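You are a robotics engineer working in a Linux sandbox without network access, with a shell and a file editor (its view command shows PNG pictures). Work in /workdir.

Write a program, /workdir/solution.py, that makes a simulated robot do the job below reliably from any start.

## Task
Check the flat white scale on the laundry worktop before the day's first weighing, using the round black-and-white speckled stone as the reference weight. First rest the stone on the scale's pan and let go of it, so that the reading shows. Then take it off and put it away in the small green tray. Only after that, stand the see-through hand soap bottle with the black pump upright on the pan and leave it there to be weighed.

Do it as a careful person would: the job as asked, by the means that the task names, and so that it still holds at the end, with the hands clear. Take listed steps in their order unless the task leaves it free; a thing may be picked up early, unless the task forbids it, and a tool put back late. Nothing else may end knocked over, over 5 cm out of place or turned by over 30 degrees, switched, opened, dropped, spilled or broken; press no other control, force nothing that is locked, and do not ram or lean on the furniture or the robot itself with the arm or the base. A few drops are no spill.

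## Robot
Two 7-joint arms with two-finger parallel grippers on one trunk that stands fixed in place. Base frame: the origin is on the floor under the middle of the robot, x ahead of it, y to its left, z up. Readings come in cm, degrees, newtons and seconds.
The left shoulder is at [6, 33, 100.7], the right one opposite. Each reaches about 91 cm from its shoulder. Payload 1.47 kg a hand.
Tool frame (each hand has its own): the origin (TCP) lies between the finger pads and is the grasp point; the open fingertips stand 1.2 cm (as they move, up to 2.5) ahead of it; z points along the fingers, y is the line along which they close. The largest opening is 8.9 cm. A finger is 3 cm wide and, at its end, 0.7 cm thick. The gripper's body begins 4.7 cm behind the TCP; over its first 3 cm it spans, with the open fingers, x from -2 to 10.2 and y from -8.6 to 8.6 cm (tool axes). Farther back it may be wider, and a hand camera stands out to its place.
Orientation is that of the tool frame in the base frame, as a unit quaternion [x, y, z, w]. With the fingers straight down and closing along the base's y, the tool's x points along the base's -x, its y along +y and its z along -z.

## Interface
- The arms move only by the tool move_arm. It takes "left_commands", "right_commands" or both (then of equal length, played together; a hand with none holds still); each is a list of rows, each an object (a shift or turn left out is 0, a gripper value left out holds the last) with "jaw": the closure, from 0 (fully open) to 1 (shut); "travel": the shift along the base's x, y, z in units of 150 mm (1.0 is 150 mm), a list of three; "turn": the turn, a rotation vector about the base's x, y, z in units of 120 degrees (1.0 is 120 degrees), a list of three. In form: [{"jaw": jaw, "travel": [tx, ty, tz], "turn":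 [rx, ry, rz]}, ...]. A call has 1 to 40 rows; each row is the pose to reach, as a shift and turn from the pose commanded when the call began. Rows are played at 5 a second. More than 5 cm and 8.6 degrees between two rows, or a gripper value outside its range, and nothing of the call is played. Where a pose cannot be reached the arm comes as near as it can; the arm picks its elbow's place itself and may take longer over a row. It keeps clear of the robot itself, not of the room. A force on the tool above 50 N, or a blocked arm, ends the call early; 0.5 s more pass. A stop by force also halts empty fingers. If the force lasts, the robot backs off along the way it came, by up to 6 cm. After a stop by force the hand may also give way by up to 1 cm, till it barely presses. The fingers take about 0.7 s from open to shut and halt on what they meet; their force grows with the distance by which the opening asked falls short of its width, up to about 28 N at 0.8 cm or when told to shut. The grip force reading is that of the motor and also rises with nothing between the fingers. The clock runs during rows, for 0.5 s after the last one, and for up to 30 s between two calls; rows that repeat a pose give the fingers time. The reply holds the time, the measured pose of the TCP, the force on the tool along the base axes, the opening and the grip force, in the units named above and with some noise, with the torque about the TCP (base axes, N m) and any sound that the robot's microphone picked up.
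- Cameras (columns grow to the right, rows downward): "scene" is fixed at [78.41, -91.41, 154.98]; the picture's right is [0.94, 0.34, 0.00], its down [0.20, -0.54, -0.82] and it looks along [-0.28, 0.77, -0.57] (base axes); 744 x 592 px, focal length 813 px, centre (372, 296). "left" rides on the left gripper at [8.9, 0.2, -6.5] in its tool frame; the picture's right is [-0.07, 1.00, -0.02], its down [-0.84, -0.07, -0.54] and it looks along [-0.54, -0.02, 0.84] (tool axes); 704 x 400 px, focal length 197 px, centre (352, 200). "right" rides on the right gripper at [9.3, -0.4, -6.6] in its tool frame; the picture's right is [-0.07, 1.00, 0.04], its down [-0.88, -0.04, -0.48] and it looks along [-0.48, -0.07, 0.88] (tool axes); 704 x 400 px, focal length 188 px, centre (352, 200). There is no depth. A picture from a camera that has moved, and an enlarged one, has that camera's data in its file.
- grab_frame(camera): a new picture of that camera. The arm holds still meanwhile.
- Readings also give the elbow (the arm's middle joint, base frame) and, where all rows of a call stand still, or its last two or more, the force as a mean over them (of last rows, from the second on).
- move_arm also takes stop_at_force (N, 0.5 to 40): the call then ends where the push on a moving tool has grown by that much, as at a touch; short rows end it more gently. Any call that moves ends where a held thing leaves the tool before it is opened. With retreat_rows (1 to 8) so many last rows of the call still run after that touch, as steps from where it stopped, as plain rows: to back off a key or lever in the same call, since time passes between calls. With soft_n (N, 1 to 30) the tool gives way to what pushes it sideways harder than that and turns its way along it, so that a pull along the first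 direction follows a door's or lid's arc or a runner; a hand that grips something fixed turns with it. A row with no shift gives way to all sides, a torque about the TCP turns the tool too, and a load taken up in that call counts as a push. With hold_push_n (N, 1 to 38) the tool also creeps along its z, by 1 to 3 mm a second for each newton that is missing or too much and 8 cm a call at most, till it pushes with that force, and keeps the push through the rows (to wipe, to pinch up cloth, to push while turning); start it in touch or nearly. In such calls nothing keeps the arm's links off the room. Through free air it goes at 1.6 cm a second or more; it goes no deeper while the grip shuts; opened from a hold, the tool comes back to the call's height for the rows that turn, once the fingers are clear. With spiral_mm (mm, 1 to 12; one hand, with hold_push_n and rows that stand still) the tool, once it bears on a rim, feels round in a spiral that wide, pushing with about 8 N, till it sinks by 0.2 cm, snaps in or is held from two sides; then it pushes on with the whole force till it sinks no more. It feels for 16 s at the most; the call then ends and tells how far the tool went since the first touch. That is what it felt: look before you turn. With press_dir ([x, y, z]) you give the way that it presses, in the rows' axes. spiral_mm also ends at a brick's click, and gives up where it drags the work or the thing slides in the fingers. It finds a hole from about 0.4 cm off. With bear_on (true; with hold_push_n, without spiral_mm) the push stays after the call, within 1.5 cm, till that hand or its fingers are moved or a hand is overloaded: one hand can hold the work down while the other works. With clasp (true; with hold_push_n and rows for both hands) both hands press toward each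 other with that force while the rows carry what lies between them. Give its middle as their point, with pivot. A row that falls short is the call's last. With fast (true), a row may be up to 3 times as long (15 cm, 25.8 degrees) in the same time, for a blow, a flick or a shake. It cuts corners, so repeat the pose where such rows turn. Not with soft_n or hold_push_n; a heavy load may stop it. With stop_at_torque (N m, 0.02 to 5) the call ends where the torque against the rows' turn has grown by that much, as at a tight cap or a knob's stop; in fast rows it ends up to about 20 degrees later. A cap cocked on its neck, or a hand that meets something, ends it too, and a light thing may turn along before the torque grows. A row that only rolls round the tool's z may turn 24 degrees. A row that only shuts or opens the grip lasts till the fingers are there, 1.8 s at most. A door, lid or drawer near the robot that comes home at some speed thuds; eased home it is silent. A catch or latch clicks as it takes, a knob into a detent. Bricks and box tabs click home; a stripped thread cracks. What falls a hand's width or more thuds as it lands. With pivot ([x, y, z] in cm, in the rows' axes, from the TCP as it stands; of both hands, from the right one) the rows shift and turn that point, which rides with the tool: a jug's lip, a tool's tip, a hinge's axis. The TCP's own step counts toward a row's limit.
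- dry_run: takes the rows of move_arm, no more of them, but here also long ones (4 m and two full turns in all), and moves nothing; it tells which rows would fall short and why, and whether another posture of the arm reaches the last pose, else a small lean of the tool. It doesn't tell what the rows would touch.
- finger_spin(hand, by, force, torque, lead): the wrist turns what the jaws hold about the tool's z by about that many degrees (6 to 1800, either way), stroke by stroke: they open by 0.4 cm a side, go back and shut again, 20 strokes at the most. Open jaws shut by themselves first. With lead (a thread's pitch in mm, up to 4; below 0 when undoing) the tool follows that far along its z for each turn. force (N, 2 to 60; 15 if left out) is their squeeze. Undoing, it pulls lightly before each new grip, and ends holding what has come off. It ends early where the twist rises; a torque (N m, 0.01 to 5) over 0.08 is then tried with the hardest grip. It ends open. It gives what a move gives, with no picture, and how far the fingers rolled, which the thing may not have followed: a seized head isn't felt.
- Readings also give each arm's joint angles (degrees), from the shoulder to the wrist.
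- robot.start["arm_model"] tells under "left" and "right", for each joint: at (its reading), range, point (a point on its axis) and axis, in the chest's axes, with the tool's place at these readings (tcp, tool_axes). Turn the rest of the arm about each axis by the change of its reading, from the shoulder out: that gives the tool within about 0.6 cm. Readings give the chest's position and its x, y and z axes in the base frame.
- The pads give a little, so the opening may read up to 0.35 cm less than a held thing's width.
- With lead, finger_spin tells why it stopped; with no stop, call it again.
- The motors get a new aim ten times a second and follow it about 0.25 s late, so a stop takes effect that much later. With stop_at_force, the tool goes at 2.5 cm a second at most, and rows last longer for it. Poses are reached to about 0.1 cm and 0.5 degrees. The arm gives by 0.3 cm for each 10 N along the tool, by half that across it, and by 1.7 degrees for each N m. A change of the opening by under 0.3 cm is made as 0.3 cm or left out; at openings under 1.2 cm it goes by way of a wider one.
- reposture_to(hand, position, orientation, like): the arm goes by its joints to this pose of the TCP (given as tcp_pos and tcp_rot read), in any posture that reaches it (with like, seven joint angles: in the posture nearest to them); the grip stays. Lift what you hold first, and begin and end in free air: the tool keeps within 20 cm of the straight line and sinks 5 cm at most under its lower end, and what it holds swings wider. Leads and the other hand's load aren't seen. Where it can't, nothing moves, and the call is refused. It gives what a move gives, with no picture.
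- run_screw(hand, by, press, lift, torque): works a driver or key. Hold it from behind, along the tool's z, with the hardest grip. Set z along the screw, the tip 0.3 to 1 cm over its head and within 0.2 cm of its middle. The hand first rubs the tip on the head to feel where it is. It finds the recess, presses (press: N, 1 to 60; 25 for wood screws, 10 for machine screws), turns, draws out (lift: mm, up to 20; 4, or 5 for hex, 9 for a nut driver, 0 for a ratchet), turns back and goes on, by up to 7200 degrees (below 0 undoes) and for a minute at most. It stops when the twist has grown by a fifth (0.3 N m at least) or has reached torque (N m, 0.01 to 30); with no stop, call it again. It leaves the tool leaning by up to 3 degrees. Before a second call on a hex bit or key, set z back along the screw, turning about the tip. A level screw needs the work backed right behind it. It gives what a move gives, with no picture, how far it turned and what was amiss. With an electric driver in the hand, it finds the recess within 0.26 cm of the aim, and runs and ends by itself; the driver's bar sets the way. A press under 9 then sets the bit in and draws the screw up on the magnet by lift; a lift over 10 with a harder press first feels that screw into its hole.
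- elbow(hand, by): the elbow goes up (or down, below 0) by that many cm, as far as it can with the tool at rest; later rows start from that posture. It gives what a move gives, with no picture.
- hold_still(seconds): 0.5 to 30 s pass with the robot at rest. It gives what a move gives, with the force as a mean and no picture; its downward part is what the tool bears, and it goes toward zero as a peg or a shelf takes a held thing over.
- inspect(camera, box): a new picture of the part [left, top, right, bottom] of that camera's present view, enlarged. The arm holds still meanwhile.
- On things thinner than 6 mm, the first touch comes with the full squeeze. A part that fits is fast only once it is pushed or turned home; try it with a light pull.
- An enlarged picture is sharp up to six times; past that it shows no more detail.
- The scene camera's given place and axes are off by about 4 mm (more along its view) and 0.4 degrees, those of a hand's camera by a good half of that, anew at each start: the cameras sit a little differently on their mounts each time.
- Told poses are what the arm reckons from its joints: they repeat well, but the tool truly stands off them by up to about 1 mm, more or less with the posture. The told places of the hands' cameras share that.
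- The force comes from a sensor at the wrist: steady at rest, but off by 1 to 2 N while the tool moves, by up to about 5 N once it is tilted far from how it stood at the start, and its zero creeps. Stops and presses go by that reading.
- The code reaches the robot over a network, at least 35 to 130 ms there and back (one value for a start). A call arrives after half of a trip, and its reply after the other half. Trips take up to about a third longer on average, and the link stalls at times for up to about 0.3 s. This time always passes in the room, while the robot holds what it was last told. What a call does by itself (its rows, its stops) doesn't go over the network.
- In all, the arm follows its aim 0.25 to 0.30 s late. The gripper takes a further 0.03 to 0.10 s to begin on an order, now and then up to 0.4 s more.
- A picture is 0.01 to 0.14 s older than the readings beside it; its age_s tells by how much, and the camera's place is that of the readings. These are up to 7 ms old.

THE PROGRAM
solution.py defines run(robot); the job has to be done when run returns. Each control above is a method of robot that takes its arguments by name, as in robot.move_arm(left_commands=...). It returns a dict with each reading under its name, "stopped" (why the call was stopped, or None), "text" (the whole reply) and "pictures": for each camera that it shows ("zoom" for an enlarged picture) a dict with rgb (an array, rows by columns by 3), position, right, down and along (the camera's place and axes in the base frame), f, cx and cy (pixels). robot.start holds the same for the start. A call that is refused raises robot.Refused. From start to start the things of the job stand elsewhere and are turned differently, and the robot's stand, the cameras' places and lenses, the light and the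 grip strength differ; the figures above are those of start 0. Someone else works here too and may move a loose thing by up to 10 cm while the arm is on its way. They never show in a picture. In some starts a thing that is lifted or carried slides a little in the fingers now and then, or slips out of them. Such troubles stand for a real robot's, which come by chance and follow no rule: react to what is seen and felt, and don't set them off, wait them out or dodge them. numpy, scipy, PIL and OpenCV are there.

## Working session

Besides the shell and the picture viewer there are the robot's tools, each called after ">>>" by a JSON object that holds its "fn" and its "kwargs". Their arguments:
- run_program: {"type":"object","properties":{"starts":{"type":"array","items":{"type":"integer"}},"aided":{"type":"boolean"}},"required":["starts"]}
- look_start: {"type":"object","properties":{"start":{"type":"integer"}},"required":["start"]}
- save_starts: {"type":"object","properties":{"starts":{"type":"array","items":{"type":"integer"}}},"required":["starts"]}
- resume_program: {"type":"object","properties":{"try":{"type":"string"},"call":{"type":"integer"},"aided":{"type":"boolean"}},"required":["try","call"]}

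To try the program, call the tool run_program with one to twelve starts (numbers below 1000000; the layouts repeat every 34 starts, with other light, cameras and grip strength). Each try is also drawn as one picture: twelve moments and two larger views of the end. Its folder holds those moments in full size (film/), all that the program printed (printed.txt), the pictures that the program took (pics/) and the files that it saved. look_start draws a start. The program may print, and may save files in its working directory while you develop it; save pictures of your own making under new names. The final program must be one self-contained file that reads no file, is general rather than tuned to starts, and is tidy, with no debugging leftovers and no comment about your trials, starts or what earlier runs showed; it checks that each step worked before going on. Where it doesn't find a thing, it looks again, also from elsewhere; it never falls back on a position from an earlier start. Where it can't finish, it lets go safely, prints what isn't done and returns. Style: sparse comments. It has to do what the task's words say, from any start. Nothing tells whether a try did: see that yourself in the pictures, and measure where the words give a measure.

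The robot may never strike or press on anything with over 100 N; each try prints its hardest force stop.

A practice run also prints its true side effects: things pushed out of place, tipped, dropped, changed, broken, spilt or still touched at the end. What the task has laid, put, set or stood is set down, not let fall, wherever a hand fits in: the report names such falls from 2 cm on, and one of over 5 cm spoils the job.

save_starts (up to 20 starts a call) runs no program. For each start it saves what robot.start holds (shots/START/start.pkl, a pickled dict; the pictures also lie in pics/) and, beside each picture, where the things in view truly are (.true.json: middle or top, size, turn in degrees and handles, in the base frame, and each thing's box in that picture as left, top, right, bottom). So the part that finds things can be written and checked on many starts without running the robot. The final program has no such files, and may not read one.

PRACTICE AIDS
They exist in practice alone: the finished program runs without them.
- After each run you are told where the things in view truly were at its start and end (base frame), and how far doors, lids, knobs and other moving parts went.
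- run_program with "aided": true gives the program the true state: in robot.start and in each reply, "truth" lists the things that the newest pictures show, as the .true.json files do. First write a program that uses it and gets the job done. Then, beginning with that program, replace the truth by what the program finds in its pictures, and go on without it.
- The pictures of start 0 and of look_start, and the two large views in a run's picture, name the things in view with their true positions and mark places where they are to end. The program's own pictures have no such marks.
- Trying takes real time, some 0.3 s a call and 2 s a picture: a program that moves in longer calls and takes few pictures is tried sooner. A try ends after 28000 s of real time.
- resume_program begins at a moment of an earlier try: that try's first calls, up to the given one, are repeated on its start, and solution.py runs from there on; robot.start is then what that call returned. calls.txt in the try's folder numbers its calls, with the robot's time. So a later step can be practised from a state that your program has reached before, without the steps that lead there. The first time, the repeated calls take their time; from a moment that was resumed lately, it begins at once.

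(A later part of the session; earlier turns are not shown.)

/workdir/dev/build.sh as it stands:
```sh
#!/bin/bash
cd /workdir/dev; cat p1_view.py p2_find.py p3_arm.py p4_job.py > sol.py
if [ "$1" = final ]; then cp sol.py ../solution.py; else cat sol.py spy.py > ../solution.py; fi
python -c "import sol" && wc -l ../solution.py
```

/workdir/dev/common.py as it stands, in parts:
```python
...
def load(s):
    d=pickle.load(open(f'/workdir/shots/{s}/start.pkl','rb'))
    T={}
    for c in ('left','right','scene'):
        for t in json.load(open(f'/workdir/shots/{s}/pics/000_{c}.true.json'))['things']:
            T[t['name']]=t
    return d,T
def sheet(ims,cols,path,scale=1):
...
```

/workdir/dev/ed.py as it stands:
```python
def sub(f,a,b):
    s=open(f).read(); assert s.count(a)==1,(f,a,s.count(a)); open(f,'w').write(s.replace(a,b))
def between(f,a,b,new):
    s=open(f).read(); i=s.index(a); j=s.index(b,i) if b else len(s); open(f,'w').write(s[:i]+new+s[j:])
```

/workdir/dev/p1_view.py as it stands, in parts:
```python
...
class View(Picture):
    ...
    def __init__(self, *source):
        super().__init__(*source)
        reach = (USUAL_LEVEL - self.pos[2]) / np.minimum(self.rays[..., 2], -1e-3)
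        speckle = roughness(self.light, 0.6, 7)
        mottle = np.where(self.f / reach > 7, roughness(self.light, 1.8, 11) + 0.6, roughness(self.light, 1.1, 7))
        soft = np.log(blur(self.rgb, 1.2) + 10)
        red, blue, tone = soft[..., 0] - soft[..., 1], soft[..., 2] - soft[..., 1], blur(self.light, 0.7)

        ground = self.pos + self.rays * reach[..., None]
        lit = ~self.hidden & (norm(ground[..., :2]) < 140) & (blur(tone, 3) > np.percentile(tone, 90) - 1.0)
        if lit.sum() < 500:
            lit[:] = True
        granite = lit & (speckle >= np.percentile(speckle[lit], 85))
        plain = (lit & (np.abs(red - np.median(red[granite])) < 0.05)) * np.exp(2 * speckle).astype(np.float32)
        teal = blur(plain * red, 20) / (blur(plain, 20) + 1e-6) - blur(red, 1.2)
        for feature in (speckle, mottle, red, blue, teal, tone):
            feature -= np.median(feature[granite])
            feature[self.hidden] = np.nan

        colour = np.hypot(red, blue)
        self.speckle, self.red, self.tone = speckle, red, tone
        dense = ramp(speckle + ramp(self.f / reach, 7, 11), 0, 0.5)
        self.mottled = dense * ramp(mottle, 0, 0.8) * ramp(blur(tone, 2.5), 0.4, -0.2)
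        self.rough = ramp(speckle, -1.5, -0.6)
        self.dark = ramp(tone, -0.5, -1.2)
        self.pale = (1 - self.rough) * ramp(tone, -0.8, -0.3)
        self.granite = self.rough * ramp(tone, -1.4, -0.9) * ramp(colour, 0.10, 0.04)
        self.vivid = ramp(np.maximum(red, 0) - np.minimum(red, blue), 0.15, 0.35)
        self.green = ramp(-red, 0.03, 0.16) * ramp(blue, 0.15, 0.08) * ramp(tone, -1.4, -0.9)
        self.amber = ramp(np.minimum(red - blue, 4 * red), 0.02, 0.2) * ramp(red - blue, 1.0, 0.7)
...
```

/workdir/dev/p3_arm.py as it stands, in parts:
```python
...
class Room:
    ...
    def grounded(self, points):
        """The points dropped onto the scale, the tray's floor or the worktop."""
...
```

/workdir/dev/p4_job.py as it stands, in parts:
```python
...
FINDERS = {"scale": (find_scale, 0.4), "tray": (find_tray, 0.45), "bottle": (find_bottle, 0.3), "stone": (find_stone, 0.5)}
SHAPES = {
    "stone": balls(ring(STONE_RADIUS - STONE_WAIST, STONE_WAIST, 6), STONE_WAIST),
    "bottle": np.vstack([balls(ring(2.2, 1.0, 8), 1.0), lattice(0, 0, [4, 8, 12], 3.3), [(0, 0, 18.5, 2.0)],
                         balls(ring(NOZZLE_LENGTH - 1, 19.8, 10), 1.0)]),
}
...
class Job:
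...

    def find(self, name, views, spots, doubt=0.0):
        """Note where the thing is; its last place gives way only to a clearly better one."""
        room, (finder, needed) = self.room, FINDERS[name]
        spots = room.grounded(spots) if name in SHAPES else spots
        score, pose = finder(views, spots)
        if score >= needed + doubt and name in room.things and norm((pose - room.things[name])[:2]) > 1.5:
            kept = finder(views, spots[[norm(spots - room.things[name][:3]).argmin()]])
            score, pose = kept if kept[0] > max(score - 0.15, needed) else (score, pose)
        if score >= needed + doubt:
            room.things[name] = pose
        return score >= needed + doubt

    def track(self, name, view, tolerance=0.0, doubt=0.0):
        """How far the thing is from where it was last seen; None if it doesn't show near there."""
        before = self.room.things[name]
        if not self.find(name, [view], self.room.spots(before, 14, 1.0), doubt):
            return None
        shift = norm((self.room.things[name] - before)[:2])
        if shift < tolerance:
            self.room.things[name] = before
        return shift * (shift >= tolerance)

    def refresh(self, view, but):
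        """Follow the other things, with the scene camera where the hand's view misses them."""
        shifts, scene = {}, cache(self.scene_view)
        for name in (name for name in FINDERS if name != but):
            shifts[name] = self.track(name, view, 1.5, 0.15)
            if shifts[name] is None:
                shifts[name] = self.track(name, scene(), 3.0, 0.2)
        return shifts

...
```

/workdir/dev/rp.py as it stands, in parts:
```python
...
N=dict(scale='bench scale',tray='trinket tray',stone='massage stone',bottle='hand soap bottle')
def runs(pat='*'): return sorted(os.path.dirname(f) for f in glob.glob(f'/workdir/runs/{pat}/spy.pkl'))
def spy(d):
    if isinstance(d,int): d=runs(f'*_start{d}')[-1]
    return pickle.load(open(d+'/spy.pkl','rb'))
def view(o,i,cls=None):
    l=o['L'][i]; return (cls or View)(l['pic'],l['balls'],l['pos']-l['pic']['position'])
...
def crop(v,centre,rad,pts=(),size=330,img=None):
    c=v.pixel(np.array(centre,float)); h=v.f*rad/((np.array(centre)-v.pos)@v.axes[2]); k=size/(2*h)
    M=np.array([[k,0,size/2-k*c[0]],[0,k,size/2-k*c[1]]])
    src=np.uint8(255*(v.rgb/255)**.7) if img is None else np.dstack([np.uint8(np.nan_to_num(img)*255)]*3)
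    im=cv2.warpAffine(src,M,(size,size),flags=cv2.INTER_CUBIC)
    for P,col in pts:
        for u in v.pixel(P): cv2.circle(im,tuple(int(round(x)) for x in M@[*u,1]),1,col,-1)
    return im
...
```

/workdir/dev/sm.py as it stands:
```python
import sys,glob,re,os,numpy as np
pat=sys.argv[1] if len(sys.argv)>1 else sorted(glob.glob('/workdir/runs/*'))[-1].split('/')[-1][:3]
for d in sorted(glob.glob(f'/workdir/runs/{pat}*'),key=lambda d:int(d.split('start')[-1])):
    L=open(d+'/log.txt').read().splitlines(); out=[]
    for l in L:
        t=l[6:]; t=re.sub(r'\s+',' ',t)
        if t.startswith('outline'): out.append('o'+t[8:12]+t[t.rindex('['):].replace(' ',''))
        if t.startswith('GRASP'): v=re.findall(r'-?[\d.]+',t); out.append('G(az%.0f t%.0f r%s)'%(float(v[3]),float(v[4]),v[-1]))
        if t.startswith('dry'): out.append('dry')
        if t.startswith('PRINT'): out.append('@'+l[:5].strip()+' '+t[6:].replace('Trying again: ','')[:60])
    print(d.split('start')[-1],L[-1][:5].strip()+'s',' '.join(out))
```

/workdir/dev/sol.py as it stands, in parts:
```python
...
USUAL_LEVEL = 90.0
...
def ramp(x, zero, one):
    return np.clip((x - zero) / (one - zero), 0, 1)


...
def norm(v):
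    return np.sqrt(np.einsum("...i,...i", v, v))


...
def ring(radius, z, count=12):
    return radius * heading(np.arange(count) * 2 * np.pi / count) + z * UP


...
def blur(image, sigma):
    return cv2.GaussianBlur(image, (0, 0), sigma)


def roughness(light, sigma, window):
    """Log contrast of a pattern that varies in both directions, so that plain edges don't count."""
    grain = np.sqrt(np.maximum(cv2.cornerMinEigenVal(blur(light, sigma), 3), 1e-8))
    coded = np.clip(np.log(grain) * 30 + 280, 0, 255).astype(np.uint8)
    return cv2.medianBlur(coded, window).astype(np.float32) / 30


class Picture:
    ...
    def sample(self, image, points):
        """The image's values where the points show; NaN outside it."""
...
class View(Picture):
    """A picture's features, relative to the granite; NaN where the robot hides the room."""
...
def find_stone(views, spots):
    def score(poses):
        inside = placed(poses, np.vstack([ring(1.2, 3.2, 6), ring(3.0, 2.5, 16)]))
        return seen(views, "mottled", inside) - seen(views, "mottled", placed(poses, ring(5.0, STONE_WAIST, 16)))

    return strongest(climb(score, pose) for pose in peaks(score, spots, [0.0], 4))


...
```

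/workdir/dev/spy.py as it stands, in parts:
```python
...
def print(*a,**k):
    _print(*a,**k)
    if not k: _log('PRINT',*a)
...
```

```bash
cd /workdir/dev; cat > t_mk.py <<'E'
# collect a compact set of stone views
from rp import *
out=[]
for d in runs('02[0123]*')+runs('01[789]*'):
    o=spy(d); s=int(d.split('start')[-1]); seenk={}
    for f in o['F']:
        if f[0]!='stone' or len(f[1])!=1 or len(f[2])<5: continue
        i=f[1][0]; l=o['L'][i]; t=l['T'].get(N['stone'])
        if not t or t['tilt']>3: continue
        ctx=[b for b in l['by'] if b in ('survey','locate','pick','put','refresh')]; ctx=(ctx[-1] if ctx else 'start')+('S' if l['pic']['f']>400 else '')
        k=(ctx,round(t['foot_top_z'][0]),int(norm(l['pos']-t['centre'])/3))
        seenk[k]=seenk.get(k,0)+1
        if seenk[k]>1: continue
        out.append(dict(s=s,i=i,ctx=ctx,l=l,spots=f[2],v=f[4],t=t))
    del o
pickle.dump(out,open('stones.pkl','wb')); print(len(out))
E
python t_mk.py; ls -la stones.pkl; cat > t_s2.py <<'E'
from rp import *
D=pickle.load(open('stones.pkl','rb')); ims=[]
for s,i in ((16,18),(13,22),(14,14),(13,14)):
    e=[e for e in D if e['s']==s and e['i']==i][0]; l=e['l']; v=View(l['pic'],l['balls'],l['pos']-l['pic']['position']); c=e['t']['centre']
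    reach = (USUAL_LEVEL - v.pos[2]) / np.minimum(v.rays[..., 2], -1e-3)
    ims+=[crop(v,c,9,size=260),crop(v,c,9,size=260,img=v.mottled),crop(v,c,9,size=260,img=ramp(v.speckle,-1,1)),crop(v,c,9,size=260,img=ramp(blur(v.tone,2.5),.4,-.2))]
    print(norm(v.pos-c),v.sample(np.float32(v.f/reach),np.array([c])))
sheet(ims,4,'a.png')
E
python t_s2.py
```

```text
150
-rw-r--r-- 1 agent agent 142752180 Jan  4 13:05 stones.pkl
18.826468711128147 [7.6]Traceback (most recent call last):
  File "/workdir/dev/t_s2.py", line 4, in <module>
    e=[e for e in D if e['s']==s and e['i']==i][0]; l=e['l']; v=View(l['pic'],l['balls'],l['pos']-l['pic']['position']); c=e['t']['centre']
      ~~~~~~~~~~~~~~~~~~~~~~~~~~~~~~~~~~~~~~~~~^^^
IndexError: list index out of range
```

View /workdir/dev/a.png

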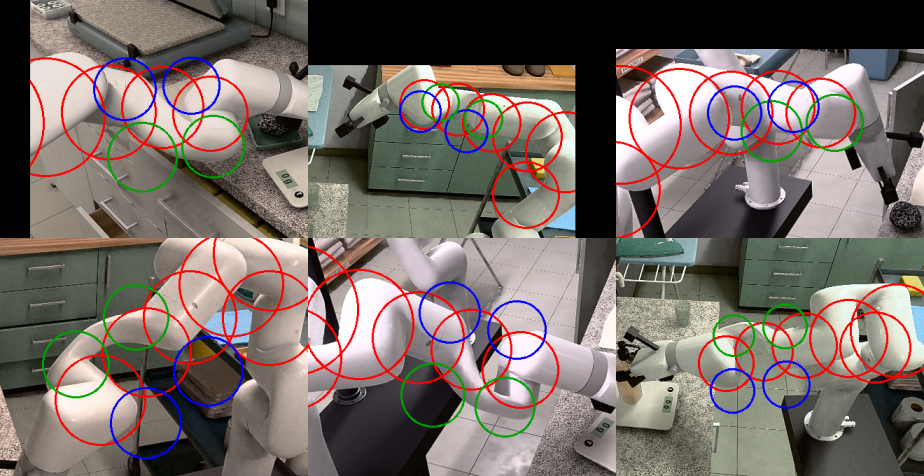

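```bash
cd /workdir/dev; cat > t_s2.py <<'E'
from rp import *
D=pickle.load(open('stones.pkl','rb')); ims=[]
print([(e['s'],e['i'],e['ctx'],round(e['v'],2)) for e in sorted(D,key=lambda e:e['v'])[:16]])
for s,i in ((16,18),(13,19),(14,14),(13,14)):
    e=[e for e in D if e['s']==s and e['i']==i][0]; l=e['l']; v=View(l['pic'],l['balls'],l['pos']-l['pic']['position']); c=e['t']['centre']
    reach = (USUAL_LEVEL - v.pos[2]) / np.minimum(v.rays[..., 2], -1e-3)
    ims+=[crop(v,c,9,size=240),crop(v,c,9,size=240,img=v.mottled),crop(v,c,9,size=240,img=ramp(v.speckle,-1,1)),crop(v,c,9,size=240,img=ramp(blur(v.tone,2.5),.4,-.2))]
    print(norm(v.pos-c),v.sample(np.float32(v.f/reach),np.array([c])))
sheet(ims,4,'a.png')
E
python t_s2.py | sed 's/np.float..//g'
```

```text
[(10, 42, 'put', (-1.0)), (11, 41, 'put', (-1.0)), (12, 44, 'put', (-1.0)), (8, 44, 'put', (-1.0)), (8, 46, 'put', (-1.0)), (9, 46, 'put', (-1.0)), (15, 44, 'put', (-1.0)), (4, 43, 'put', (-1.0)), (4, 47, 'locate', (-1.0)), (10, 43, 'refreshS', (0.0)), (9, 48, 'put', (0.1)), (4, 45, 'locate', (0.1)), (8, 48, 'locate', (0.1)), (8, 40, 'locate', (0.12)), (13, 24, 'locateS', (0.13)), (9, 42, 'locate', (0.16))]
18.826468711128147 [7.6]
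18.752404902067124 [9.]Traceback (most recent call last):
  File "/workdir/dev/t_s2.py", line 5, in <module>
    e=[e for e in D if e['s']==s and e['i']==i][0]; l=e['l']; v=View(l['pic'],l['balls'],l['pos']-l['pic']['position']); c=e['t']['centre']
      ~~~~~~~~~~~~~~~~~~~~~~~~~~~~~~~~~~~~~~~~~^^^
IndexError: list index out of range
```

View /workdir/dev/a.png

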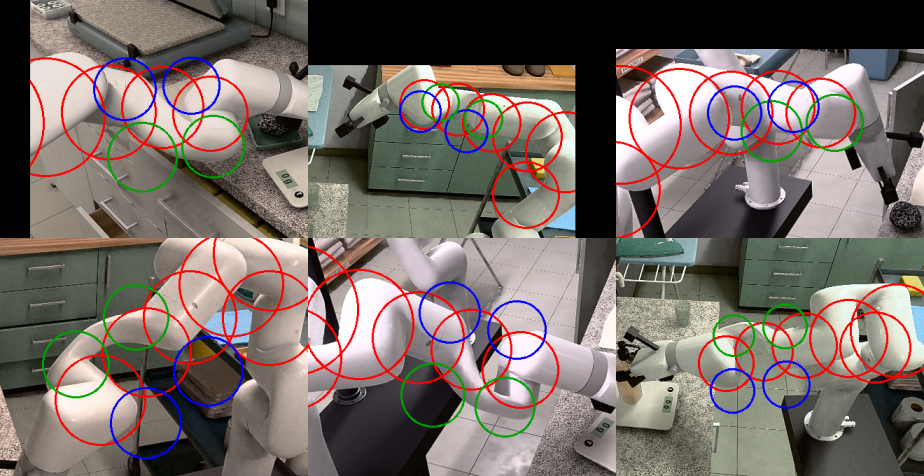

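```bash
cd /workdir/dev; sed -i "s|int(norm(l\['pos'\]-t\['centre'\])/3))|int(norm(l['pos']-t['centre'])/(1.5 if ctx=='pick' else 4)))|" t_mk.py; python t_mk.py; sed -i 's/^for s,i in .*/for e in sorted([e for e in D if e["v"]>.2 and e["ctx"] in ("pick","locate") and norm(e["l"]["pos"]-e["t"]["centre"])<22],key=lambda e:e["v"])[:8:2]:/; s/^    e=\[e for e in D if e\[.s.\]==s and e\[.i.\]==i\]\[0\]; /    print(e["s"],e["i"],e["v"]); /; /^print(\[/d' t_s2.py; python t_s2.py
```

```text
154
16 18 0.25876004667032876
18.826468711128147 [7.6]
13 46 0.4322607514952726
13.786924278610549 [11.1]
14 14 0.4786468734580379
15.129792575970813 [10.9]
39 18 0.4994444674800636
18.797467620574345 [7.3]
```

View /workdir/dev/a.png

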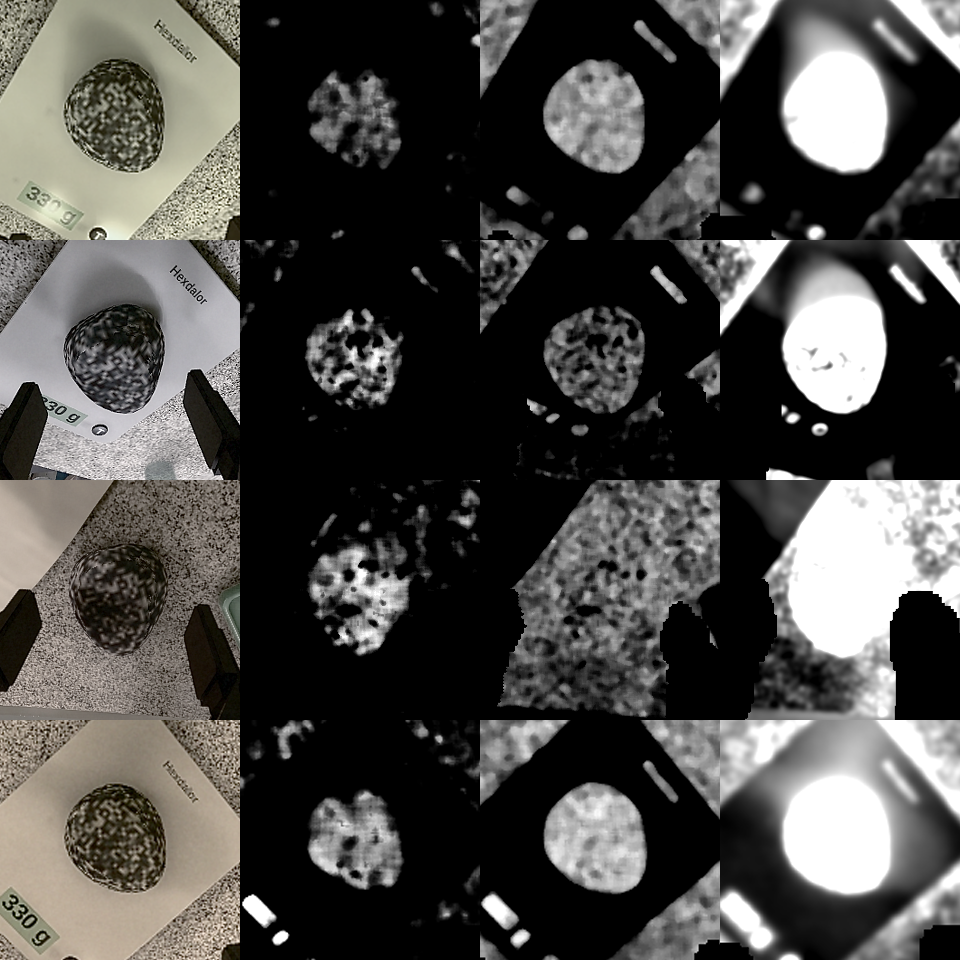

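```bash
cd /workdir/dev; cat > t_s3.py <<'E'
from rp import *
import sol
D=pickle.load(open('stones.pkl','rb')); R={}
def variants(v):
    reach = (USUAL_LEVEL - v.pos[2]) / np.minimum(v.rays[..., 2], -1e-3); m=np.float32(v.f/reach)
    ground = v.pos + v.rays * reach[..., None]; tone=blur(v.light,.7); sp=roughness(v.light,.6,7)
    lit = ~v.hidden & (norm(ground[..., :2]) < 140) & (blur(tone, 3) > np.percentile(tone, 90) - 1.0)
    g = lit & (sp >= np.percentile(sp[lit], 85)); dk=ramp(blur(v.tone, 2.5), 0.4, -0.2)
    a,b,c=roughness(v.light,1.1,7),roughness(v.light,1.8,11),roughness(v.light,2.6,15)
    yield 'old',v.mottled
    def fin(mo,de,lo=0,hi=.8): return np.float32(de*ramp(mo-np.median(mo[g]),lo,hi)*dk)
    d2=ramp(v.speckle+2*ramp(m,6,11),0,.5)
    yield 'gate',fin(np.where(m>7,b+.6,a),d2)
    w=ramp(m,4,7)
    yield 'blend',fin(a+(b+.6-a)*w,d2)
    yield 'blend.9',fin(a+(b+.9-a)*w,d2)
    near=v.pos[2]-USUAL_LEVEL<25
    yield 'whole',fin(b if near else a,d2)
    yield 'whole.6',fin(b if near else a,d2,0,.6)
    yield 'sep',fin(np.where(m>6,b-np.median(b[g]),a-np.median(a[g])),d2)
for e in D:
    l=e['l']; v=View(l['pic'],l['balls'],l['pos']-l['pic']['position']); c=np.array(e['t']['centre']); z=e['t']['foot_top_z'][0]
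    vis=np.isfinite(v.sample(v.tone,c+ring(4,0))).mean()>.9 and z<93.5
    sp=e['spots']; far=sp[norm((sp-c)[:,:2])>8]
    k=e['ctx'] if e['ctx'][-1]!='S' else 'scene'
    if k=='locate' and norm(v.pos-c)>24: k='put'
    for n,im in variants(v):
        v.mottled=im; r=R.setdefault((k,n),[[],[],[]])
        if vis:
            s,p=find_stone([v],np.array([[*c[:2],z]])); r[0].append(s); r[2].append(norm((p[:3]-c)[:2]))
        if len(far):
            s,p=find_stone([v],far)
            if norm((p[:3]-c)[:2])>3: r[1].append(s)
for k in sorted(R):
    t,f,e=R[k]
    if t: print(*k,len(t),'true',np.round(np.percentile(t,[0,10,50]),2).tolist(),'false',np.round(sorted(f)[-3:],2).tolist(),'err',np.round(np.percentile(e,[50,100]),1).tolist())
E
time python t_s3.py
```

```text
locate blend 32 true [0.72, 0.8, 0.96] false [0.31, 0.32, 0.35] err [0.4, 0.8]
locate blend.9 32 true [0.77, 0.8, 0.96] false [0.32, 0.35, 0.38] err [0.4, 0.8]
locate gate 32 true [0.38, 0.72, 0.91] false [0.33, 0.35, 0.36] err [0.6, 0.9]
locate old 32 true [0.26, 0.62, 0.91] false [0.28, 0.33, 0.33] err [0.6, 1.2]
locate sep 32 true [0.77, 0.81, 0.96] false [0.32, 0.36, 0.38] err [0.4, 0.8]
locate whole 32 true [0.77, 0.81, 0.96] false [0.32, 0.36, 0.38] err [0.4, 0.8]
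locate whole.6 32 true [0.76, 0.91, 0.99] false [0.36, 0.42, 0.46] err [0.3, 0.9]
pick blend 53 true [0.41, 0.6, 0.81] false [0.33, 0.33, 0.36] err [0.4, 1.2]
pick blend.9 53 true [0.41, 0.6, 0.81] false [0.33, 0.33, 0.36] err [0.4, 1.2]
pick gate 53 true [0.41, 0.55, 0.77] false [0.31, 0.32, 0.36] err [0.4, 1.2]
pick old 53 true [0.36, 0.52, 0.77] false [0.31, 0.31, 0.36] err [0.4, 1.1]
pick sep 53 true [0.41, 0.6, 0.81] false [0.33, 0.33, 0.36] err [0.4, 1.2]
pick whole 53 true [0.41, 0.6, 0.81] false [0.33, 0.33, 0.36] err [0.4, 1.2]
pick whole.6 53 true [0.54, 0.75, 0.89] false [0.42, 0.42, 0.43] err [0.4, 1.0]
put blend 17 true [0.68, 0.72, 0.8] false [0.38, 0.45, 0.72] err [0.8, 4.4]
put blend.9 17 true [0.68, 0.72, 0.79] false [0.38, 0.44, 0.72] err [0.8, 4.4]
put gate 17 true [0.67, 0.71, 0.78] false [0.38, 0.44, 0.72] err [0.7, 4.4]
put old 17 true [0.67, 0.71, 0.78] false [0.38, 0.44, 0.72] err [0.7, 4.4]
put sep 17 true [0.67, 0.71, 0.78] false [0.38, 0.44, 0.72] err [0.7, 4.4]
put whole 17 true [0.67, 0.71, 0.78] false [0.38, 0.44, 0.72] err [0.7, 4.4]
put whole.6 17 true [0.74, 0.74, 0.8] false [0.4, 0.46, 0.76] err [0.8, 4.5]
scene blend 24 true [0.47, 0.73, 0.84] false [0.41, 0.47, 0.48] err [0.9, 2.4]
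scene blend.9 24 true [0.36, 0.65, 0.84] false [0.41, 0.46, 0.46] err [0.8, 2.3]
scene gate 24 true [0.26, 0.6, 0.82] false [0.41, 0.45, 0.47] err [0.9, 2.3]
scene old 24 true [0.26, 0.6, 0.84] false [0.41, 0.45, 0.47] err [1.0, 2.3]
scene sep 24 true [0.26, 0.6, 0.82] false [0.41, 0.44, 0.45] err [0.9, 2.3]
scene whole 24 true [0.26, 0.6, 0.8] false [0.41, 0.44, 0.45] err [0.8, 2.3]
scene whole.6 24 true [0.34, 0.71, 0.86] false [0.41, 0.45, 0.46] err [0.8, 2.3]
real	0m33.450s
user	0m33.460s
sys	0m0.212s
```

```bash
cd /workdir/dev; cat > /tmp/e.py <<'E'
from ed import *
sub('p1_view.py','''        speckle = roughness(self.light, 0.6, 7)
        mottle = np.where(self.f / reach > 7, roughness(self.light, 1.8, 11) + 0.6, roughness(self.light, 1.1, 7))
''','''        detail = np.float32(self.f / reach)
        speckle, mottle = roughness(self.light, 0.6, 7), roughness(self.light, 1.1, 7)
        mottle += ramp(detail, 4, 7) * (roughness(self.light, 1.8, 11) + 0.6 - mottle)
''')
sub('p1_view.py','ramp(speckle + ramp(self.f / reach, 7, 11), 0, 0.5)','ramp(speckle + 2 * ramp(detail, 6, 11), 0, 0.5)')
between('p4_job.py','    def find(self, name','    def track(','''    def find(self, name, views, spots, doubt=0.0):
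        """Note where the thing is; its last place takes less proof than a new one."""
        room, (finder, needed) = self.room, FINDERS[name]
        spots = room.grounded(spots) if name in SHAPES else spots
        results, last = [finder(views, spots)], room.things.get(name)
        if last is not None and norm((results[0][1] - last)[:2]) > 1.5:
            results.append(finder(views, spots[[norm(spots - last[:3]).argmin()]]))
        for score, pose in sorted(results[::-1], key=lambda result: result[0] < results[0][0] - 0.15):
            stays = last is not None and norm((pose - last)[:2]) < 1.5
            if score >= (0.65 * needed if stays else needed + doubt):
                room.things[name] = pose
                return True
        return False

''')
E
cat ed.py; PYTHONPATH=. python /tmp/e.py; sed -n '/def find(self/,/def refresh/p' p4_job.py | tail -16; ./build.sh
cat > t_s4.py <<'E'
from rp import *
D=pickle.load(open('stones.pkl','rb')); ims=[]
for e in D:
    l=e['l']; c=np.array(e['t']['centre']); z=e['t']['foot_top_z'][0]
    if norm(l['pos']-c)<22 and e['ctx']!='put': continue
    v=View(l['pic'],l['balls'],l['pos']-l['pic']['position']); s,p=find_stone([v],e['spots'])
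    if s>.45 and norm((p[:3]-c)[:2])>2.5: print(e['s'],e['i'],e['ctx'],s,p,c); ims+=[crop(v,c,12,[(p[:3]+ring(4,2),(255,0,0))],size=240),crop(v,c,12,size=240,img=v.mottled)]
sheet(ims,4,'a.png')
E
python t_s4.py
```

```text
def sub(f,a,b):
    s=open(f).read(); assert s.count(a)==1,(f,a,s.count(a)); open(f,'w').write(s.replace(a,b))
def between(f,a,b,new):
    s=open(f).read(); i=s.index(a); j=s.index(b,i) if b else len(s); open(f,'w').write(s[:i]+new+s[j:])
            if score >= (0.65 * needed if stays else needed + doubt):
                room.things[name] = pose
                return True
        return False

    def track(self, name, view, tolerance=0.0, doubt=0.0):
        """How far the thing is from where it was last seen; None if it doesn't show near there."""
        before = self.room.things[name]
        if not self.find(name, [view], self.room.spots(before, 14, 1.0), doubt):
            return None
        shift = norm((self.room.things[name] - before)[:2])
        if shift < tolerance:
            self.room.things[name] = before
        return shift * (shift >= tolerance)

    def refresh(self, view, but):
1162 ../solution.py
12 40 locate 0.554852276122094 [72.6  1.  91.3  0. ] [75.6  1.  93.5]
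5 38 locate 0.7232960079881278 [70.3  7.6 90.8  0. ] [72.  11.7 93. ]
5 42 put 0.7591977221467956 [71.   8.3 90.8  0. ] [72.  11.7 93. ]
13 0 startS 0.9149169939734169 [ 30.4 -47.5  90.    0. ] [ 28.6 -49.9  91.3]
15 40 locate 0.7585390388965607 [ 57.5 -68.6  89.7   0. ] [ 60.4 -67.5  91.9]
```

View /workdir/dev/a.png

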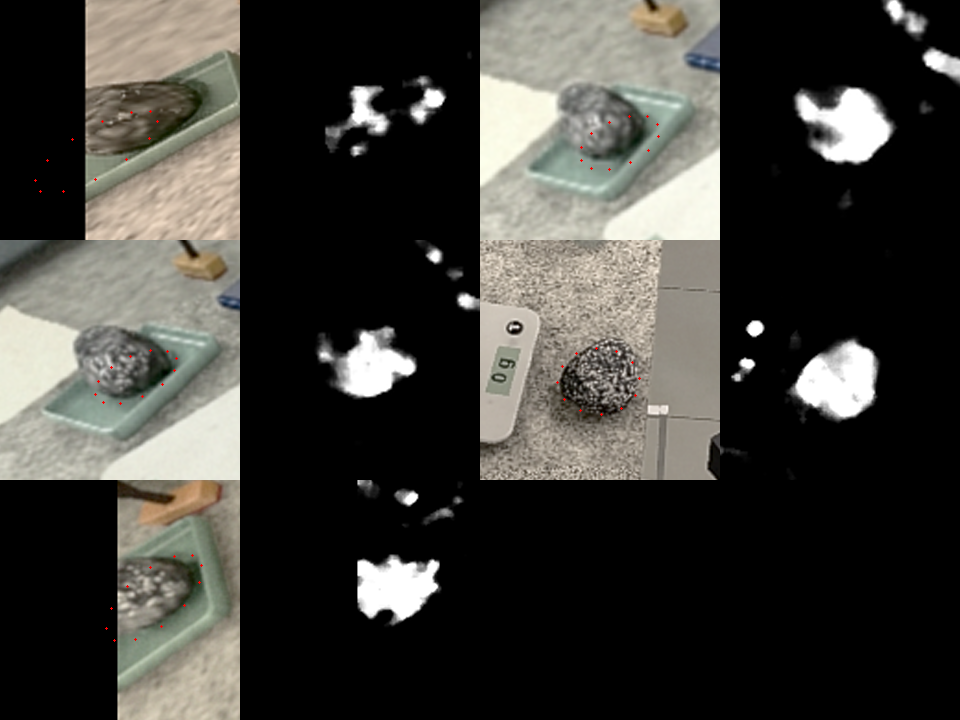

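```bash
cd /workdir/dev; cat > /tmp/e.py <<'E'
from ed import *
between('p4_job.py','        results, last = [finder','    def track(','''        score, pose = finder(views, spots)
        found = score >= needed + doubt
        if name in room.things:
            last, near = room.things[name], (score, pose)
            if norm((pose - last)[:2]) > 1.5:
                near = finder(views, spots[[norm(spots - last[:3]).argmin()]])
            stays = norm((near[1] - last)[:2]) <= 1.5
            if near[0] > max(score - 0.15, 0.65 * needed if stays else needed + doubt):
                found, pose = True, near[1]
        if found:
            room.things[name] = pose
        return found

''')
sub('p4_job.py','''            shifts[name] = self.track(name, view, 1.5, 0.15)
''','''            sight = view.pos - self.room.things[name][:3]
            shifts[name] = self.track(name, view, np.clip(0.03 * norm(sight) ** 2 / sight[2], 1.5, 5), 0.15)
''')
E
PYTHONPATH=. python /tmp/e.py; ./build.sh; rm -f ../runs/023_start{13,14,16,39}/spy.pkl; df -h /workdir | tail -1
```

```text
1166 ../solution.py
/dev/vda        252G  4.8G   77G   6% /
```

>>> {"fn": "run_program", "kwargs": {"starts": [18], "aided": true}}

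```text
start 18: the program ran to its end; ended at 247 s after 169 calls; force stops 0; side effects: none; picture: runs/024_start18/film.png
truly, at the start (base frame, cm): massage stone middle [-1.4, 64.3, 92.8], turned 129.0 degrees; bench scale pan top [37.8, 77.9, 92.3], turned -12.0 degrees; trinket tray middle [15.4, 77.8, 91.3], turned -123.0 degrees; hand soap bottle middle [59.0, 78.1, 99.7], turned -132.0 degrees; bench scale middle [37.5, 76.1, 91.4], turned -12.0 degrees; bench scale tare button middle [41.1, 66.6, 92.4], slid to -0.0 (shut 0.0, open 0.2); shampoo canister tap middle [51.3, 87.8, 112.0], turned to 0.0 degrees (shut 0.0, open 90.0); ink pad middle [22.1, 99.2, 91.2], turned 142.0 degrees; check stamp middle [4.4, 97.2, 94.3], turned 4.0 degrees; hand soap pump middle [58.1, 78.5, 110.6], slid to -0.0 (shut 0.0, open 1.1); refill beaker middle [53.6, 64.4, 94.3], turned 139.0 degrees
truly, at the end (base frame, cm): massage stone middle [15.1, 77.8, 93.2], turned -178.0 degrees; bench scale pan top [37.8, 77.9, 92.3], turned -12.0 degrees; trinket tray middle [15.4, 77.8, 91.3], turned -123.0 degrees; hand soap bottle middle [38.1, 77.8, 101.5], turned -123.0 degrees; bench scale tare button middle [41.1, 66.6, 92.4], slid to -0.0 (shut 0.0, open 0.2); hand soap pump middle [37.2, 78.0, 112.4], slid to -0.0 (shut 0.0, open 1.1); refill beaker middle [53.6, 64.4, 94.3], turned 139.0 degrees; bench scale middle [37.5, 76.1, 91.4], turned -12.0 degrees; shampoo canister tap middle [51.3, 87.8, 112.0], turned to 0.0 degrees (shut 0.0, open 90.0); lid middle [57.0, -44.1, 95.3], turned -176.0 degrees; refill beaker middle [71.5, 68.3, 94.3], turned -176.0 degrees; body lotion bottle middle [57.0, -44.1, 91.4], turned -176.0 degrees;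 lid middle [63.0, -43.7, 95.3], turned -176.0 degrees
truly, parts that move: bench scale tare button slides from 0 (shut) to 2 (open) mm: -0 at the start, -0 to -0 on the way, -0 at the end; shampoo canister tap turns from 0 (shut) to 90 (open) degrees: 0 at the start, 0 to 0 on the way, 0 at the end; hand soap pump slides from 0 (shut) to 11 (open) mm: -0 at the start, -0 to -0 on the way, -0 at the end; press dial turns from 0 (shut) to 180 (open) degrees: 0 at the start, 0 to 0 on the way, 0 at the end; shower gel canister tap turns from 0 (shut) to 90 (open) degrees: 0 at the start, 0 to 0 on the way, 0 at the end; laundry unit third top drawer slides from 0 (shut) to 390 (open) mm: 0 at the start, 0 to 0 on the way, 0 at the end; laundry unit third third drawer slides from 0 (shut) to 390 (open) mm: 0 at the start, 0 to 0 on the way, 0 at the end
Done.
```

>>> {"fn": "run_program", "kwargs": {"starts": [39,13,14,16,19,20], "aided": true}}

```text
start 39: the program ran to its end; ended at 332 s after 269 calls; force stops 0; side effects: none; picture: runs/025_start39/film.png
truly, at the start (base frame, cm): massage stone middle [53.8, 15.2, 92.6], turned -28.0 degrees; bench scale pan top [70.0, -10.0, 92.1], turned -108.0 degrees; trinket tray middle [71.7, 11.6, 91.1], turned -176.0 degrees; hand soap bottle middle [55.9, -45.9, 99.5], turned -169.0 degrees; bench scale tare button middle [58.5, -12.1, 92.2], slid to -0.0 (shut 0.0, open 0.2); hand soap pump middle [55.5, -45.0, 110.4], slid to -0.0 (shut 0.0, open 1.1); refill beaker middle [61.9, -40.1, 94.1], turned 91.0 degrees; bench scale middle [68.3, -9.4, 91.2], turned -108.0 degrees; linen guest cloth middle [64.1, 34.1, 90.4], its own corners [[76.6, 21.9, 90.4], [76.5, 45.7, 90.4], [52.3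, 45.9, 90.4], [52.4, 22.0, 90.5]], 100% lying open
truly, at the end (base frame, cm): massage stone middle [73.4, 14.1, 93.5], turned 39.0 degrees; bench scale pan top [70.0, -10.0, 92.1], turned -108.0 degrees; trinket tray middle [71.7, 11.6, 91.1], turned -176.0 degrees; hand soap bottle middle [69.9, -10.2, 101.3], turned -174.0 degrees; hand soap pump middle [69.5, -9.3, 112.2], slid to -0.0 (shut 0.0, open 1.1); bench scale tare button middle [58.5, -12.1, 92.2], slid to -0.0 (shut 0.0, open 0.2); bench scale middle [68.3, -9.4, 91.2], turned -108.0 degrees; refill beaker middle [61.9, -40.1, 94.1], turned 91.0 degrees; press dial middle [56.8, 60.8, 93.8], turned to 0.0 degrees (shut 0.0, open 180.0)
truly, parts that move: bench scale tare button slides from 0 (shut) to 2 (open) mm: -0 at the start, -0 to -0 on the way, -0 at the end; hand soap pump slides from 0 (shut) to 11 (open) mm: -0 at the start, -0 to -0 on the way, -0 at the end; press dial turns from 0 (shut) to 180 (open) degrees: 0 at the start, 0 to 0 on the way, 0 at the end; shower gel canister tap turns from 0 (shut) to 90 (open) degrees: 0 at the start, 0 to 0 on the way, 0 at the end; shampoo canister tap turns from 0 (shut) to 90 (open) degrees: 0 at the start, 0 to 0 on the way, 0 at the end; laundry unit third top drawer slides from 0 (shut) to 390 (open) mm: 0 at the start, 0 to 0 on the way, 0 at the end; laundry unit third third drawer slides from 0 (shut) to 390 (open) mm: 0 at the start, 0 to 0 on the way, 0 at the end
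Trying again: the bottle isn't held firmly.
Trying again: the bottle slipped from the fingers.
Not done: stone to the tray

start 13: the program ran to its end; ended at 263 s after 190 calls; force stops 0; side effects: none; picture: runs/025_start13/film.png
truly, at the start (base frame, cm): massage stone middle [28.6, -49.9, 91.3], turned -142.0 degrees; bench scale pan top [43.9, -63.0, 90.9], turned -134.0 degrees; trinket tray middle [62.0, -37.3, 89.9], turned 5.0 degrees; hand soap bottle middle [22.1, -89.7, 98.2], turned -62.0 degrees; hand soap pump middle [21.5, -90.3, 109.1], slid to -0.0 (shut 0.0, open 1.1); refill beaker middle [18.0, -68.0, 92.8], turned -7.0 degrees; shampoo canister tap middle [37.4, -84.6, 110.5], turned to 0.0 degrees (shut 0.0, open 90.0); refill beaker middle [9.3, -85.9, 92.8], turned 51.0 degrees; shower gel canister tap middle [24.8, -100.2, 110.5], turned to 0.0 degrees (shut 0.0, open 90.0); bench scale tare button middle [32.5, -59.8, 91.0], slid to -0.0 (shut 0.0, open 0.2); bench scale middle [42.6, -61.7, 90.0], turned -134.0 degrees
truly, at the end (base frame, cm): massage stone middle [61.9, -36.7, 91.7], turned 128.0 degrees; bench scale pan top [43.9, -63.0, 90.9], turned -134.0 degrees; trinket tray middle [62.0, -37.3, 89.9], turned 5.0 degrees; hand soap bottle middle [44.0, -62.3, 100.0], turned -59.0 degrees; hand soap pump middle [43.3, -63.0, 110.9], slid to -0.0 (shut 0.0, open 1.1); bench scale tare button middle [32.5, -59.8, 91.0], slid to -0.0 (shut 0.0, open 0.2); bench scale middle [42.6, -61.7, 90.0], turned -134.0 degrees; refill beaker middle [18.0, -68.0, 92.8], turned -7.0 degrees; laundry unit third top drawer middle [61.4, -38.6, 73.9], slid to 0.0 (shut 0.0, open 39.0); shampoo canister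 tap middle [37.4, -84.6, 110.5], turned to 0.0 degrees (shut 0.0, open 90.0)
truly, parts that move: hand soap pump slides from 0 (shut) to 11 (open) mm: -0 at the start, -0 to -0 on the way, -0 at the end; shampoo canister tap turns from 0 (shut) to 90 (open) degrees: 0 at the start, 0 to 0 on the way, 0 at the end; shower gel canister tap turns from 0 (shut) to 90 (open) degrees: 0 at the start, 0 to 0 on the way, 0 at the end; bench scale tare button slides from 0 (shut) to 2 (open) mm: -0 at the start, -0 to -0 on the way, -0 at the end; laundry unit third top drawer slides from 0 (shut) to 390 (open) mm: 0 at the start, 0 to 0 on the way, 0 at the end; laundry unit third third drawer slides from 0 (shut) to 390 (open) mm: 0 at the start, 0 to 0 on the way, 0 at the end
Done.

start 14: the program ran to its end; ended at 223 s after 182 calls; force stops 0; side effects: none; picture: runs/025_start14/film.png
truly, at the start (base frame, cm): massage stone middle [66.0, 11.2, 92.9], turned -128.0 degrees; bench scale pan top [70.9, -27.3, 92.5], turned -105.0 degrees; trinket tray middle [71.7, -4.5, 91.5], turned 63.0 degrees; hand soap bottle middle [70.0, -55.4, 99.8], turned 54.0 degrees; bench scale tare button middle [59.4, -29.9, 92.6], slid to -0.0 (shut 0.0, open 0.2); press dial middle [59.3, 56.2, 94.2], turned to 0.0 degrees (shut 0.0, open 180.0); refill beaker middle [58.1, -44.9, 94.4], turned 88.0 degrees
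truly, at the end (base frame, cm): massage stone middle [71.8, -5.0, 93.3], turned -159.0 degrees; bench scale pan top [70.9, -27.3, 92.5], turned -105.0 degrees; trinket tray middle [71.7, -4.5, 91.5], turned 63.0 degrees; hand soap bottle middle [70.8, -27.3, 101.6], turned 58.0 degrees; bench scale tare button middle [59.4, -29.9, 92.6], slid to -0.0 (shut 0.0, open 0.2); hand soap pump middle [71.7, -27.6, 112.5], slid to -0.0 (shut 0.0, open 1.1); bench scale middle [69.2, -26.9, 91.6], turned -105.0 degrees; refill beaker middle [58.1, -44.9, 94.4], turned 88.0 degrees; shampoo canister tap middle [79.0, -47.1, 112.1], turned to 0.0 degrees (shut 0.0, open 90.0); press dial middle [59.3, 56.2, 94.2], turned to 0.0 degrees (shut 0.0, open 180.0)
truly, parts that move: bench scale tare button slides from 0 (shut) to 2 (open) mm: -0 at the start, -0 to -0 on the way, -0 at the end; press dial turns from 0 (shut) to 180 (open) degrees: 0 at the start, 0 to 0 on the way, 0 at the end; hand soap pump slides from 0 (shut) to 11 (open) mm: -0 at the start, -0 to -0 on the way, -0 at the end; shower gel canister tap turns from 0 (shut) to 90 (open) degrees: 0 at the start, 0 to 0 on the way, 0 at the end; shampoo canister tap turns from 0 (shut) to 90 (open) degrees: 0 at the start, 0 to 0 on the way, 0 at the end; laundry unit third top drawer slides from 0 (shut) to 390 (open) mm: 0 at the start, 0 to 0 on the way, 0 at the end; laundry unit third third drawer slides from 0 (shut) to 390 (open) mm: 0 at the start, 0 to 0 on the way, 0 at the end
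Done.

start 16: the program ran to its end; ended at 268 s after 188 calls; force stops 0; side effects: none; picture: runs/025_start16/film.png
truly, at the start (base frame, cm): massage stone middle [51.2, -28.5, 91.5], turned -131.0 degrees; bench scale pan top [41.3, -54.9, 91.1], turned -133.0 degrees; trinket tray middle [60.1, -42.5, 90.1], turned -124.0 degrees; hand soap bottle middle [34.2, -70.9, 98.4], turned 95.0 degrees; hand soap pump middle [35.1, -70.6, 109.3], slid to -0.0 (shut 0.0, open 1.1); bench scale tare button middle [29.9, -51.8, 91.2], slid to -0.0 (shut 0.0, open 0.2); bench scale middle [39.9, -53.6, 90.2], turned -133.0 degrees
truly, at the end (base frame, cm): massage stone middle [59.6, -42.6, 91.9], turned 172.0 degrees; bench scale pan top [41.3, -54.9, 91.1], turned -133.0 degrees; trinket tray middle [60.1, -42.5, 90.1], turned -124.0 degrees; hand soap bottle middle [41.0, -54.8, 100.2], turned 120.0 degrees; hand soap pump middle [41.7, -54.1, 111.1], slid to -0.0 (shut 0.0, open 1.1); bench scale tare button middle [29.9, -51.8, 91.2], slid to -0.0 (shut 0.0, open 0.2); bench scale middle [39.9, -53.6, 90.2], turned -133.0 degrees
truly, parts that move: hand soap pump slides from 0 (shut) to 11 (open) mm: -0 at the start, -0 to -0 on the way, -0 at the end; bench scale tare button slides from 0 (shut) to 2 (open) mm: -0 at the start, -0 to -0 on the way, -0 at the end; shampoo canister tap turns from 0 (shut) to 90 (open) degrees: 0 at the start, 0 to 0 on the way, 0 at the end; shower gel canister tap turns from 0 (shut) to 90 (open) degrees: 0 at the start, 0 to 0 on the way, 0 at the end; laundry unit third top drawer slides from 0 (shut) to 390 (open) mm: 0 at the start, 0 to 0 on the way, 0 at the end; laundry unit third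 third drawer slides from 0 (shut) to 390 (open) mm: 0 at the start, 0 to 0 on the way, 0 at the end
Done.

start 19: the program ran to its end; ended at 220 s after 174 calls; force stops 0; side effects: none; picture: runs/025_start19/film.png
truly, at the start (base frame, cm): massage stone middle [65.8, -13.5, 92.2], turned 72.0 degrees; bench scale pan top [78.3, -40.1, 91.7], turned -79.0 degrees; trinket tray middle [78.3, -19.1, 90.7], turned 93.0 degrees; hand soap bottle middle [77.4, -59.7, 99.1], turned 38.0 degrees; bench scale tare button middle [69.1, -47.5, 91.8], slid to -0.0 (shut 0.0, open 0.2); press dial middle [62.8, 36.6, 93.4], turned to 0.0 degrees (shut 0.0, open 180.0); refill beaker middle [65.8, -66.7, 93.7], turned 36.0 degrees; hand soap pump middle [78.2, -60.3, 110.0], slid to -0.0 (shut 0.0, open 1.1)
truly, at the end (base frame, cm): massage stone middle [77.9, -19.0, 92.6], turned 37.0 degrees; bench scale pan top [78.3, -40.1, 91.7], turned -79.0 degrees; trinket tray middle [78.3, -19.1, 90.7], turned 93.0 degrees; hand soap bottle middle [76.5, -40.2, 100.9], turned 32.0 degrees; hand soap pump middle [77.2, -40.8, 111.8], slid to -0.0 (shut 0.0, open 1.1); bench scale tare button middle [69.1, -47.5, 91.8], slid to -0.0 (shut 0.0, open 0.2); bench scale middle [76.5, -40.5, 90.8], turned -79.0 degrees; refill beaker middle [65.8, -66.7, 93.7], turned 36.0 degrees; shampoo canister tap middle [86.6, -65.8, 111.4], turned to 0.0 degrees (shut 0.0, open 90.0); press dial middle [62.8, 36.6, 93.4], turned to 0.0 degrees (shut 0.0, open 180.0)
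truly, parts that move: bench scale tare button slides from 0 (shut) to 2 (open) mm: -0 at the start, -0 to -0 on the way, -0 at the end; press dial turns from 0 (shut) to 180 (open) degrees: 0 at the start, 0 to 0 on the way, 0 at the end; hand soap pump slides from 0 (shut) to 11 (open) mm: -0 at the start, -0 to -0 on the way, -0 at the end; shampoo canister tap turns from 0 (shut) to 90 (open) degrees: 0 at the start, 0 to 0 on the way, 0 at the end; shower gel canister tap turns from 0 (shut) to 90 (open) degrees: 0 at the start, 0 to 0 on the way, 0 at the end; laundry unit third top drawer slides from 0 (shut) to 390 (open) mm: 36 at the start, 36 to 36 on the way, 36 at the end; laundry unit third third drawer slides from 0 (shut) to 390 (open) mm: 54.1 at the start, 54.1 to 54.1 on the way, 54.1 at the end
Done.

start 20: the program ran to its end; ended at 262 s after 193 calls; force stops 0; side effects: none; picture: runs/025_start20/film.png
truly, at the start (base frame, cm): massage stone middle [33.1, -54.9, 92.3], turned -113.0 degrees; bench scale pan top [32.3, -81.2, 91.9], turned -138.0 degrees; trinket tray middle [46.1, -47.7, 90.9], turned -62.0 degrees; hand soap bottle middle [6.8, -106.8, 99.2], turned 122.0 degrees; linen guest cloth middle [65.2, -30.7, 90.1], its own corners [[66.5, -48.1, 90.1], [82.2, -30.1, 90.2], [64.1, -14.1, 90.1], [48.4, -32.1, 90.2]], 100% lying open; bench scale middle [31.1, -79.8, 91.0], turned -138.0 degrees
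truly, at the end (base frame, cm): massage stone middle [46.7, -48.0, 92.7], turned -108.0 degrees; bench scale pan top [32.3, -81.2, 91.9], turned -138.0 degrees; trinket tray middle [46.1, -47.7, 90.9], turned -62.0 degrees; hand soap bottle middle [31.8, -81.2, 101.0], turned 110.0 degrees; bench scale tare button middle [21.2, -77.1, 92.0], slid to -0.0 (shut 0.0, open 0.2); hand soap pump middle [32.6, -80.6, 111.9], slid to -0.0 (shut 0.0, open 1.1); refill beaker middle [16.8, -90.7, 93.8], turned 32.0 degrees; bench scale middle [31.1, -79.8, 91.0], turned -138.0 degrees; shampoo canister tap middle [29.8, -99.6, 111.5], turned to 0.0 degrees (shut 0.0, open 90.0); refill beaker middle [1.7, -100.3, 93.8], turned 50.0 degrees
truly, parts that move: bench scale tare button slides from 0 (shut) to 2 (open) mm: -0 at the start, -0 to -0 on the way, -0 at the end; shampoo canister tap turns from 0 (shut) to 90 (open) degrees: 0 at the start, 0 to 0 on the way, 0 at the end; hand soap pump slides from 0 (shut) to 11 (open) mm: -0 at the start, -0 to -0 on the way, -0 at the end; shower gel canister tap turns from 0 (shut) to 90 (open) degrees: 0 at the start, 0 to 0 on the way, 0 at the end; laundry unit third top drawer slides from 0 (shut) to 390 (open) mm: 62.7 at the start, 62.7 to 62.7 on the way, 62.7 at the end; laundry unit third third drawer slides from 0 (shut) to 390 (open) mm: 0 at the start, 0 to 0 on the way, 0 at the end
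Done.
```

```bash
cd /workdir/dev; python sm.py | cut -c1-400
```

```text
13 263.1s o0.78[-0.19,0.51,0.15] G(az10 t0 r5.) o0.83[0.03,0.45,0.15] G(az-0 t0 r2.4) G(az-90 t57 r0.1) @263.1 Done.
14 222.8s o0.85[0.06,0.24,-0.1] G(az20 t20 r3.1) o0.85[-0.08,0.23,-0.1] G(az10 t20 r2.4) G(az-10 t62 r0.) @222.8 Done.
16 267.7s o0.74[-0.03,0.3,0.0] G(az30 t0 r2.) o0.82[-0.05,0.38,0.0] G(az10 t0 r2.4) G(az0 t57 r0.9) @267.7 Done.
19 219.4s o0.82[-0.03,-0.08,0.0] G(az40 t20 r2.5) o0.84[0.15,-0.35,-0.0] G(az10 t20 r2.3) G(az0 t62 r0.1) @219.4 Done.
20 261.9s o0.81[-0.13,0.24,0.0] G(az-130 t0 r2.8) o0.82[0.11,0.11,0.0] G(az50 t0 r3.4) G(az-70 t57 r0.5) @261.9 Done.
39 331.6s o0.81[-0.31,-0.05,-0.05] G(az-30 t10 r3.8) o0.87[0.15,-0.05,-0.05] G(az-10 t40 r2.5) G(az30 t62 r0.6) @196.9 the bottle isn't held firmly. G(az40 t62 r0.9) @234.9 the bottle slipped from the fingers. G(az40 t57 r0.6) @331.6 Not done: stone to the tray
```

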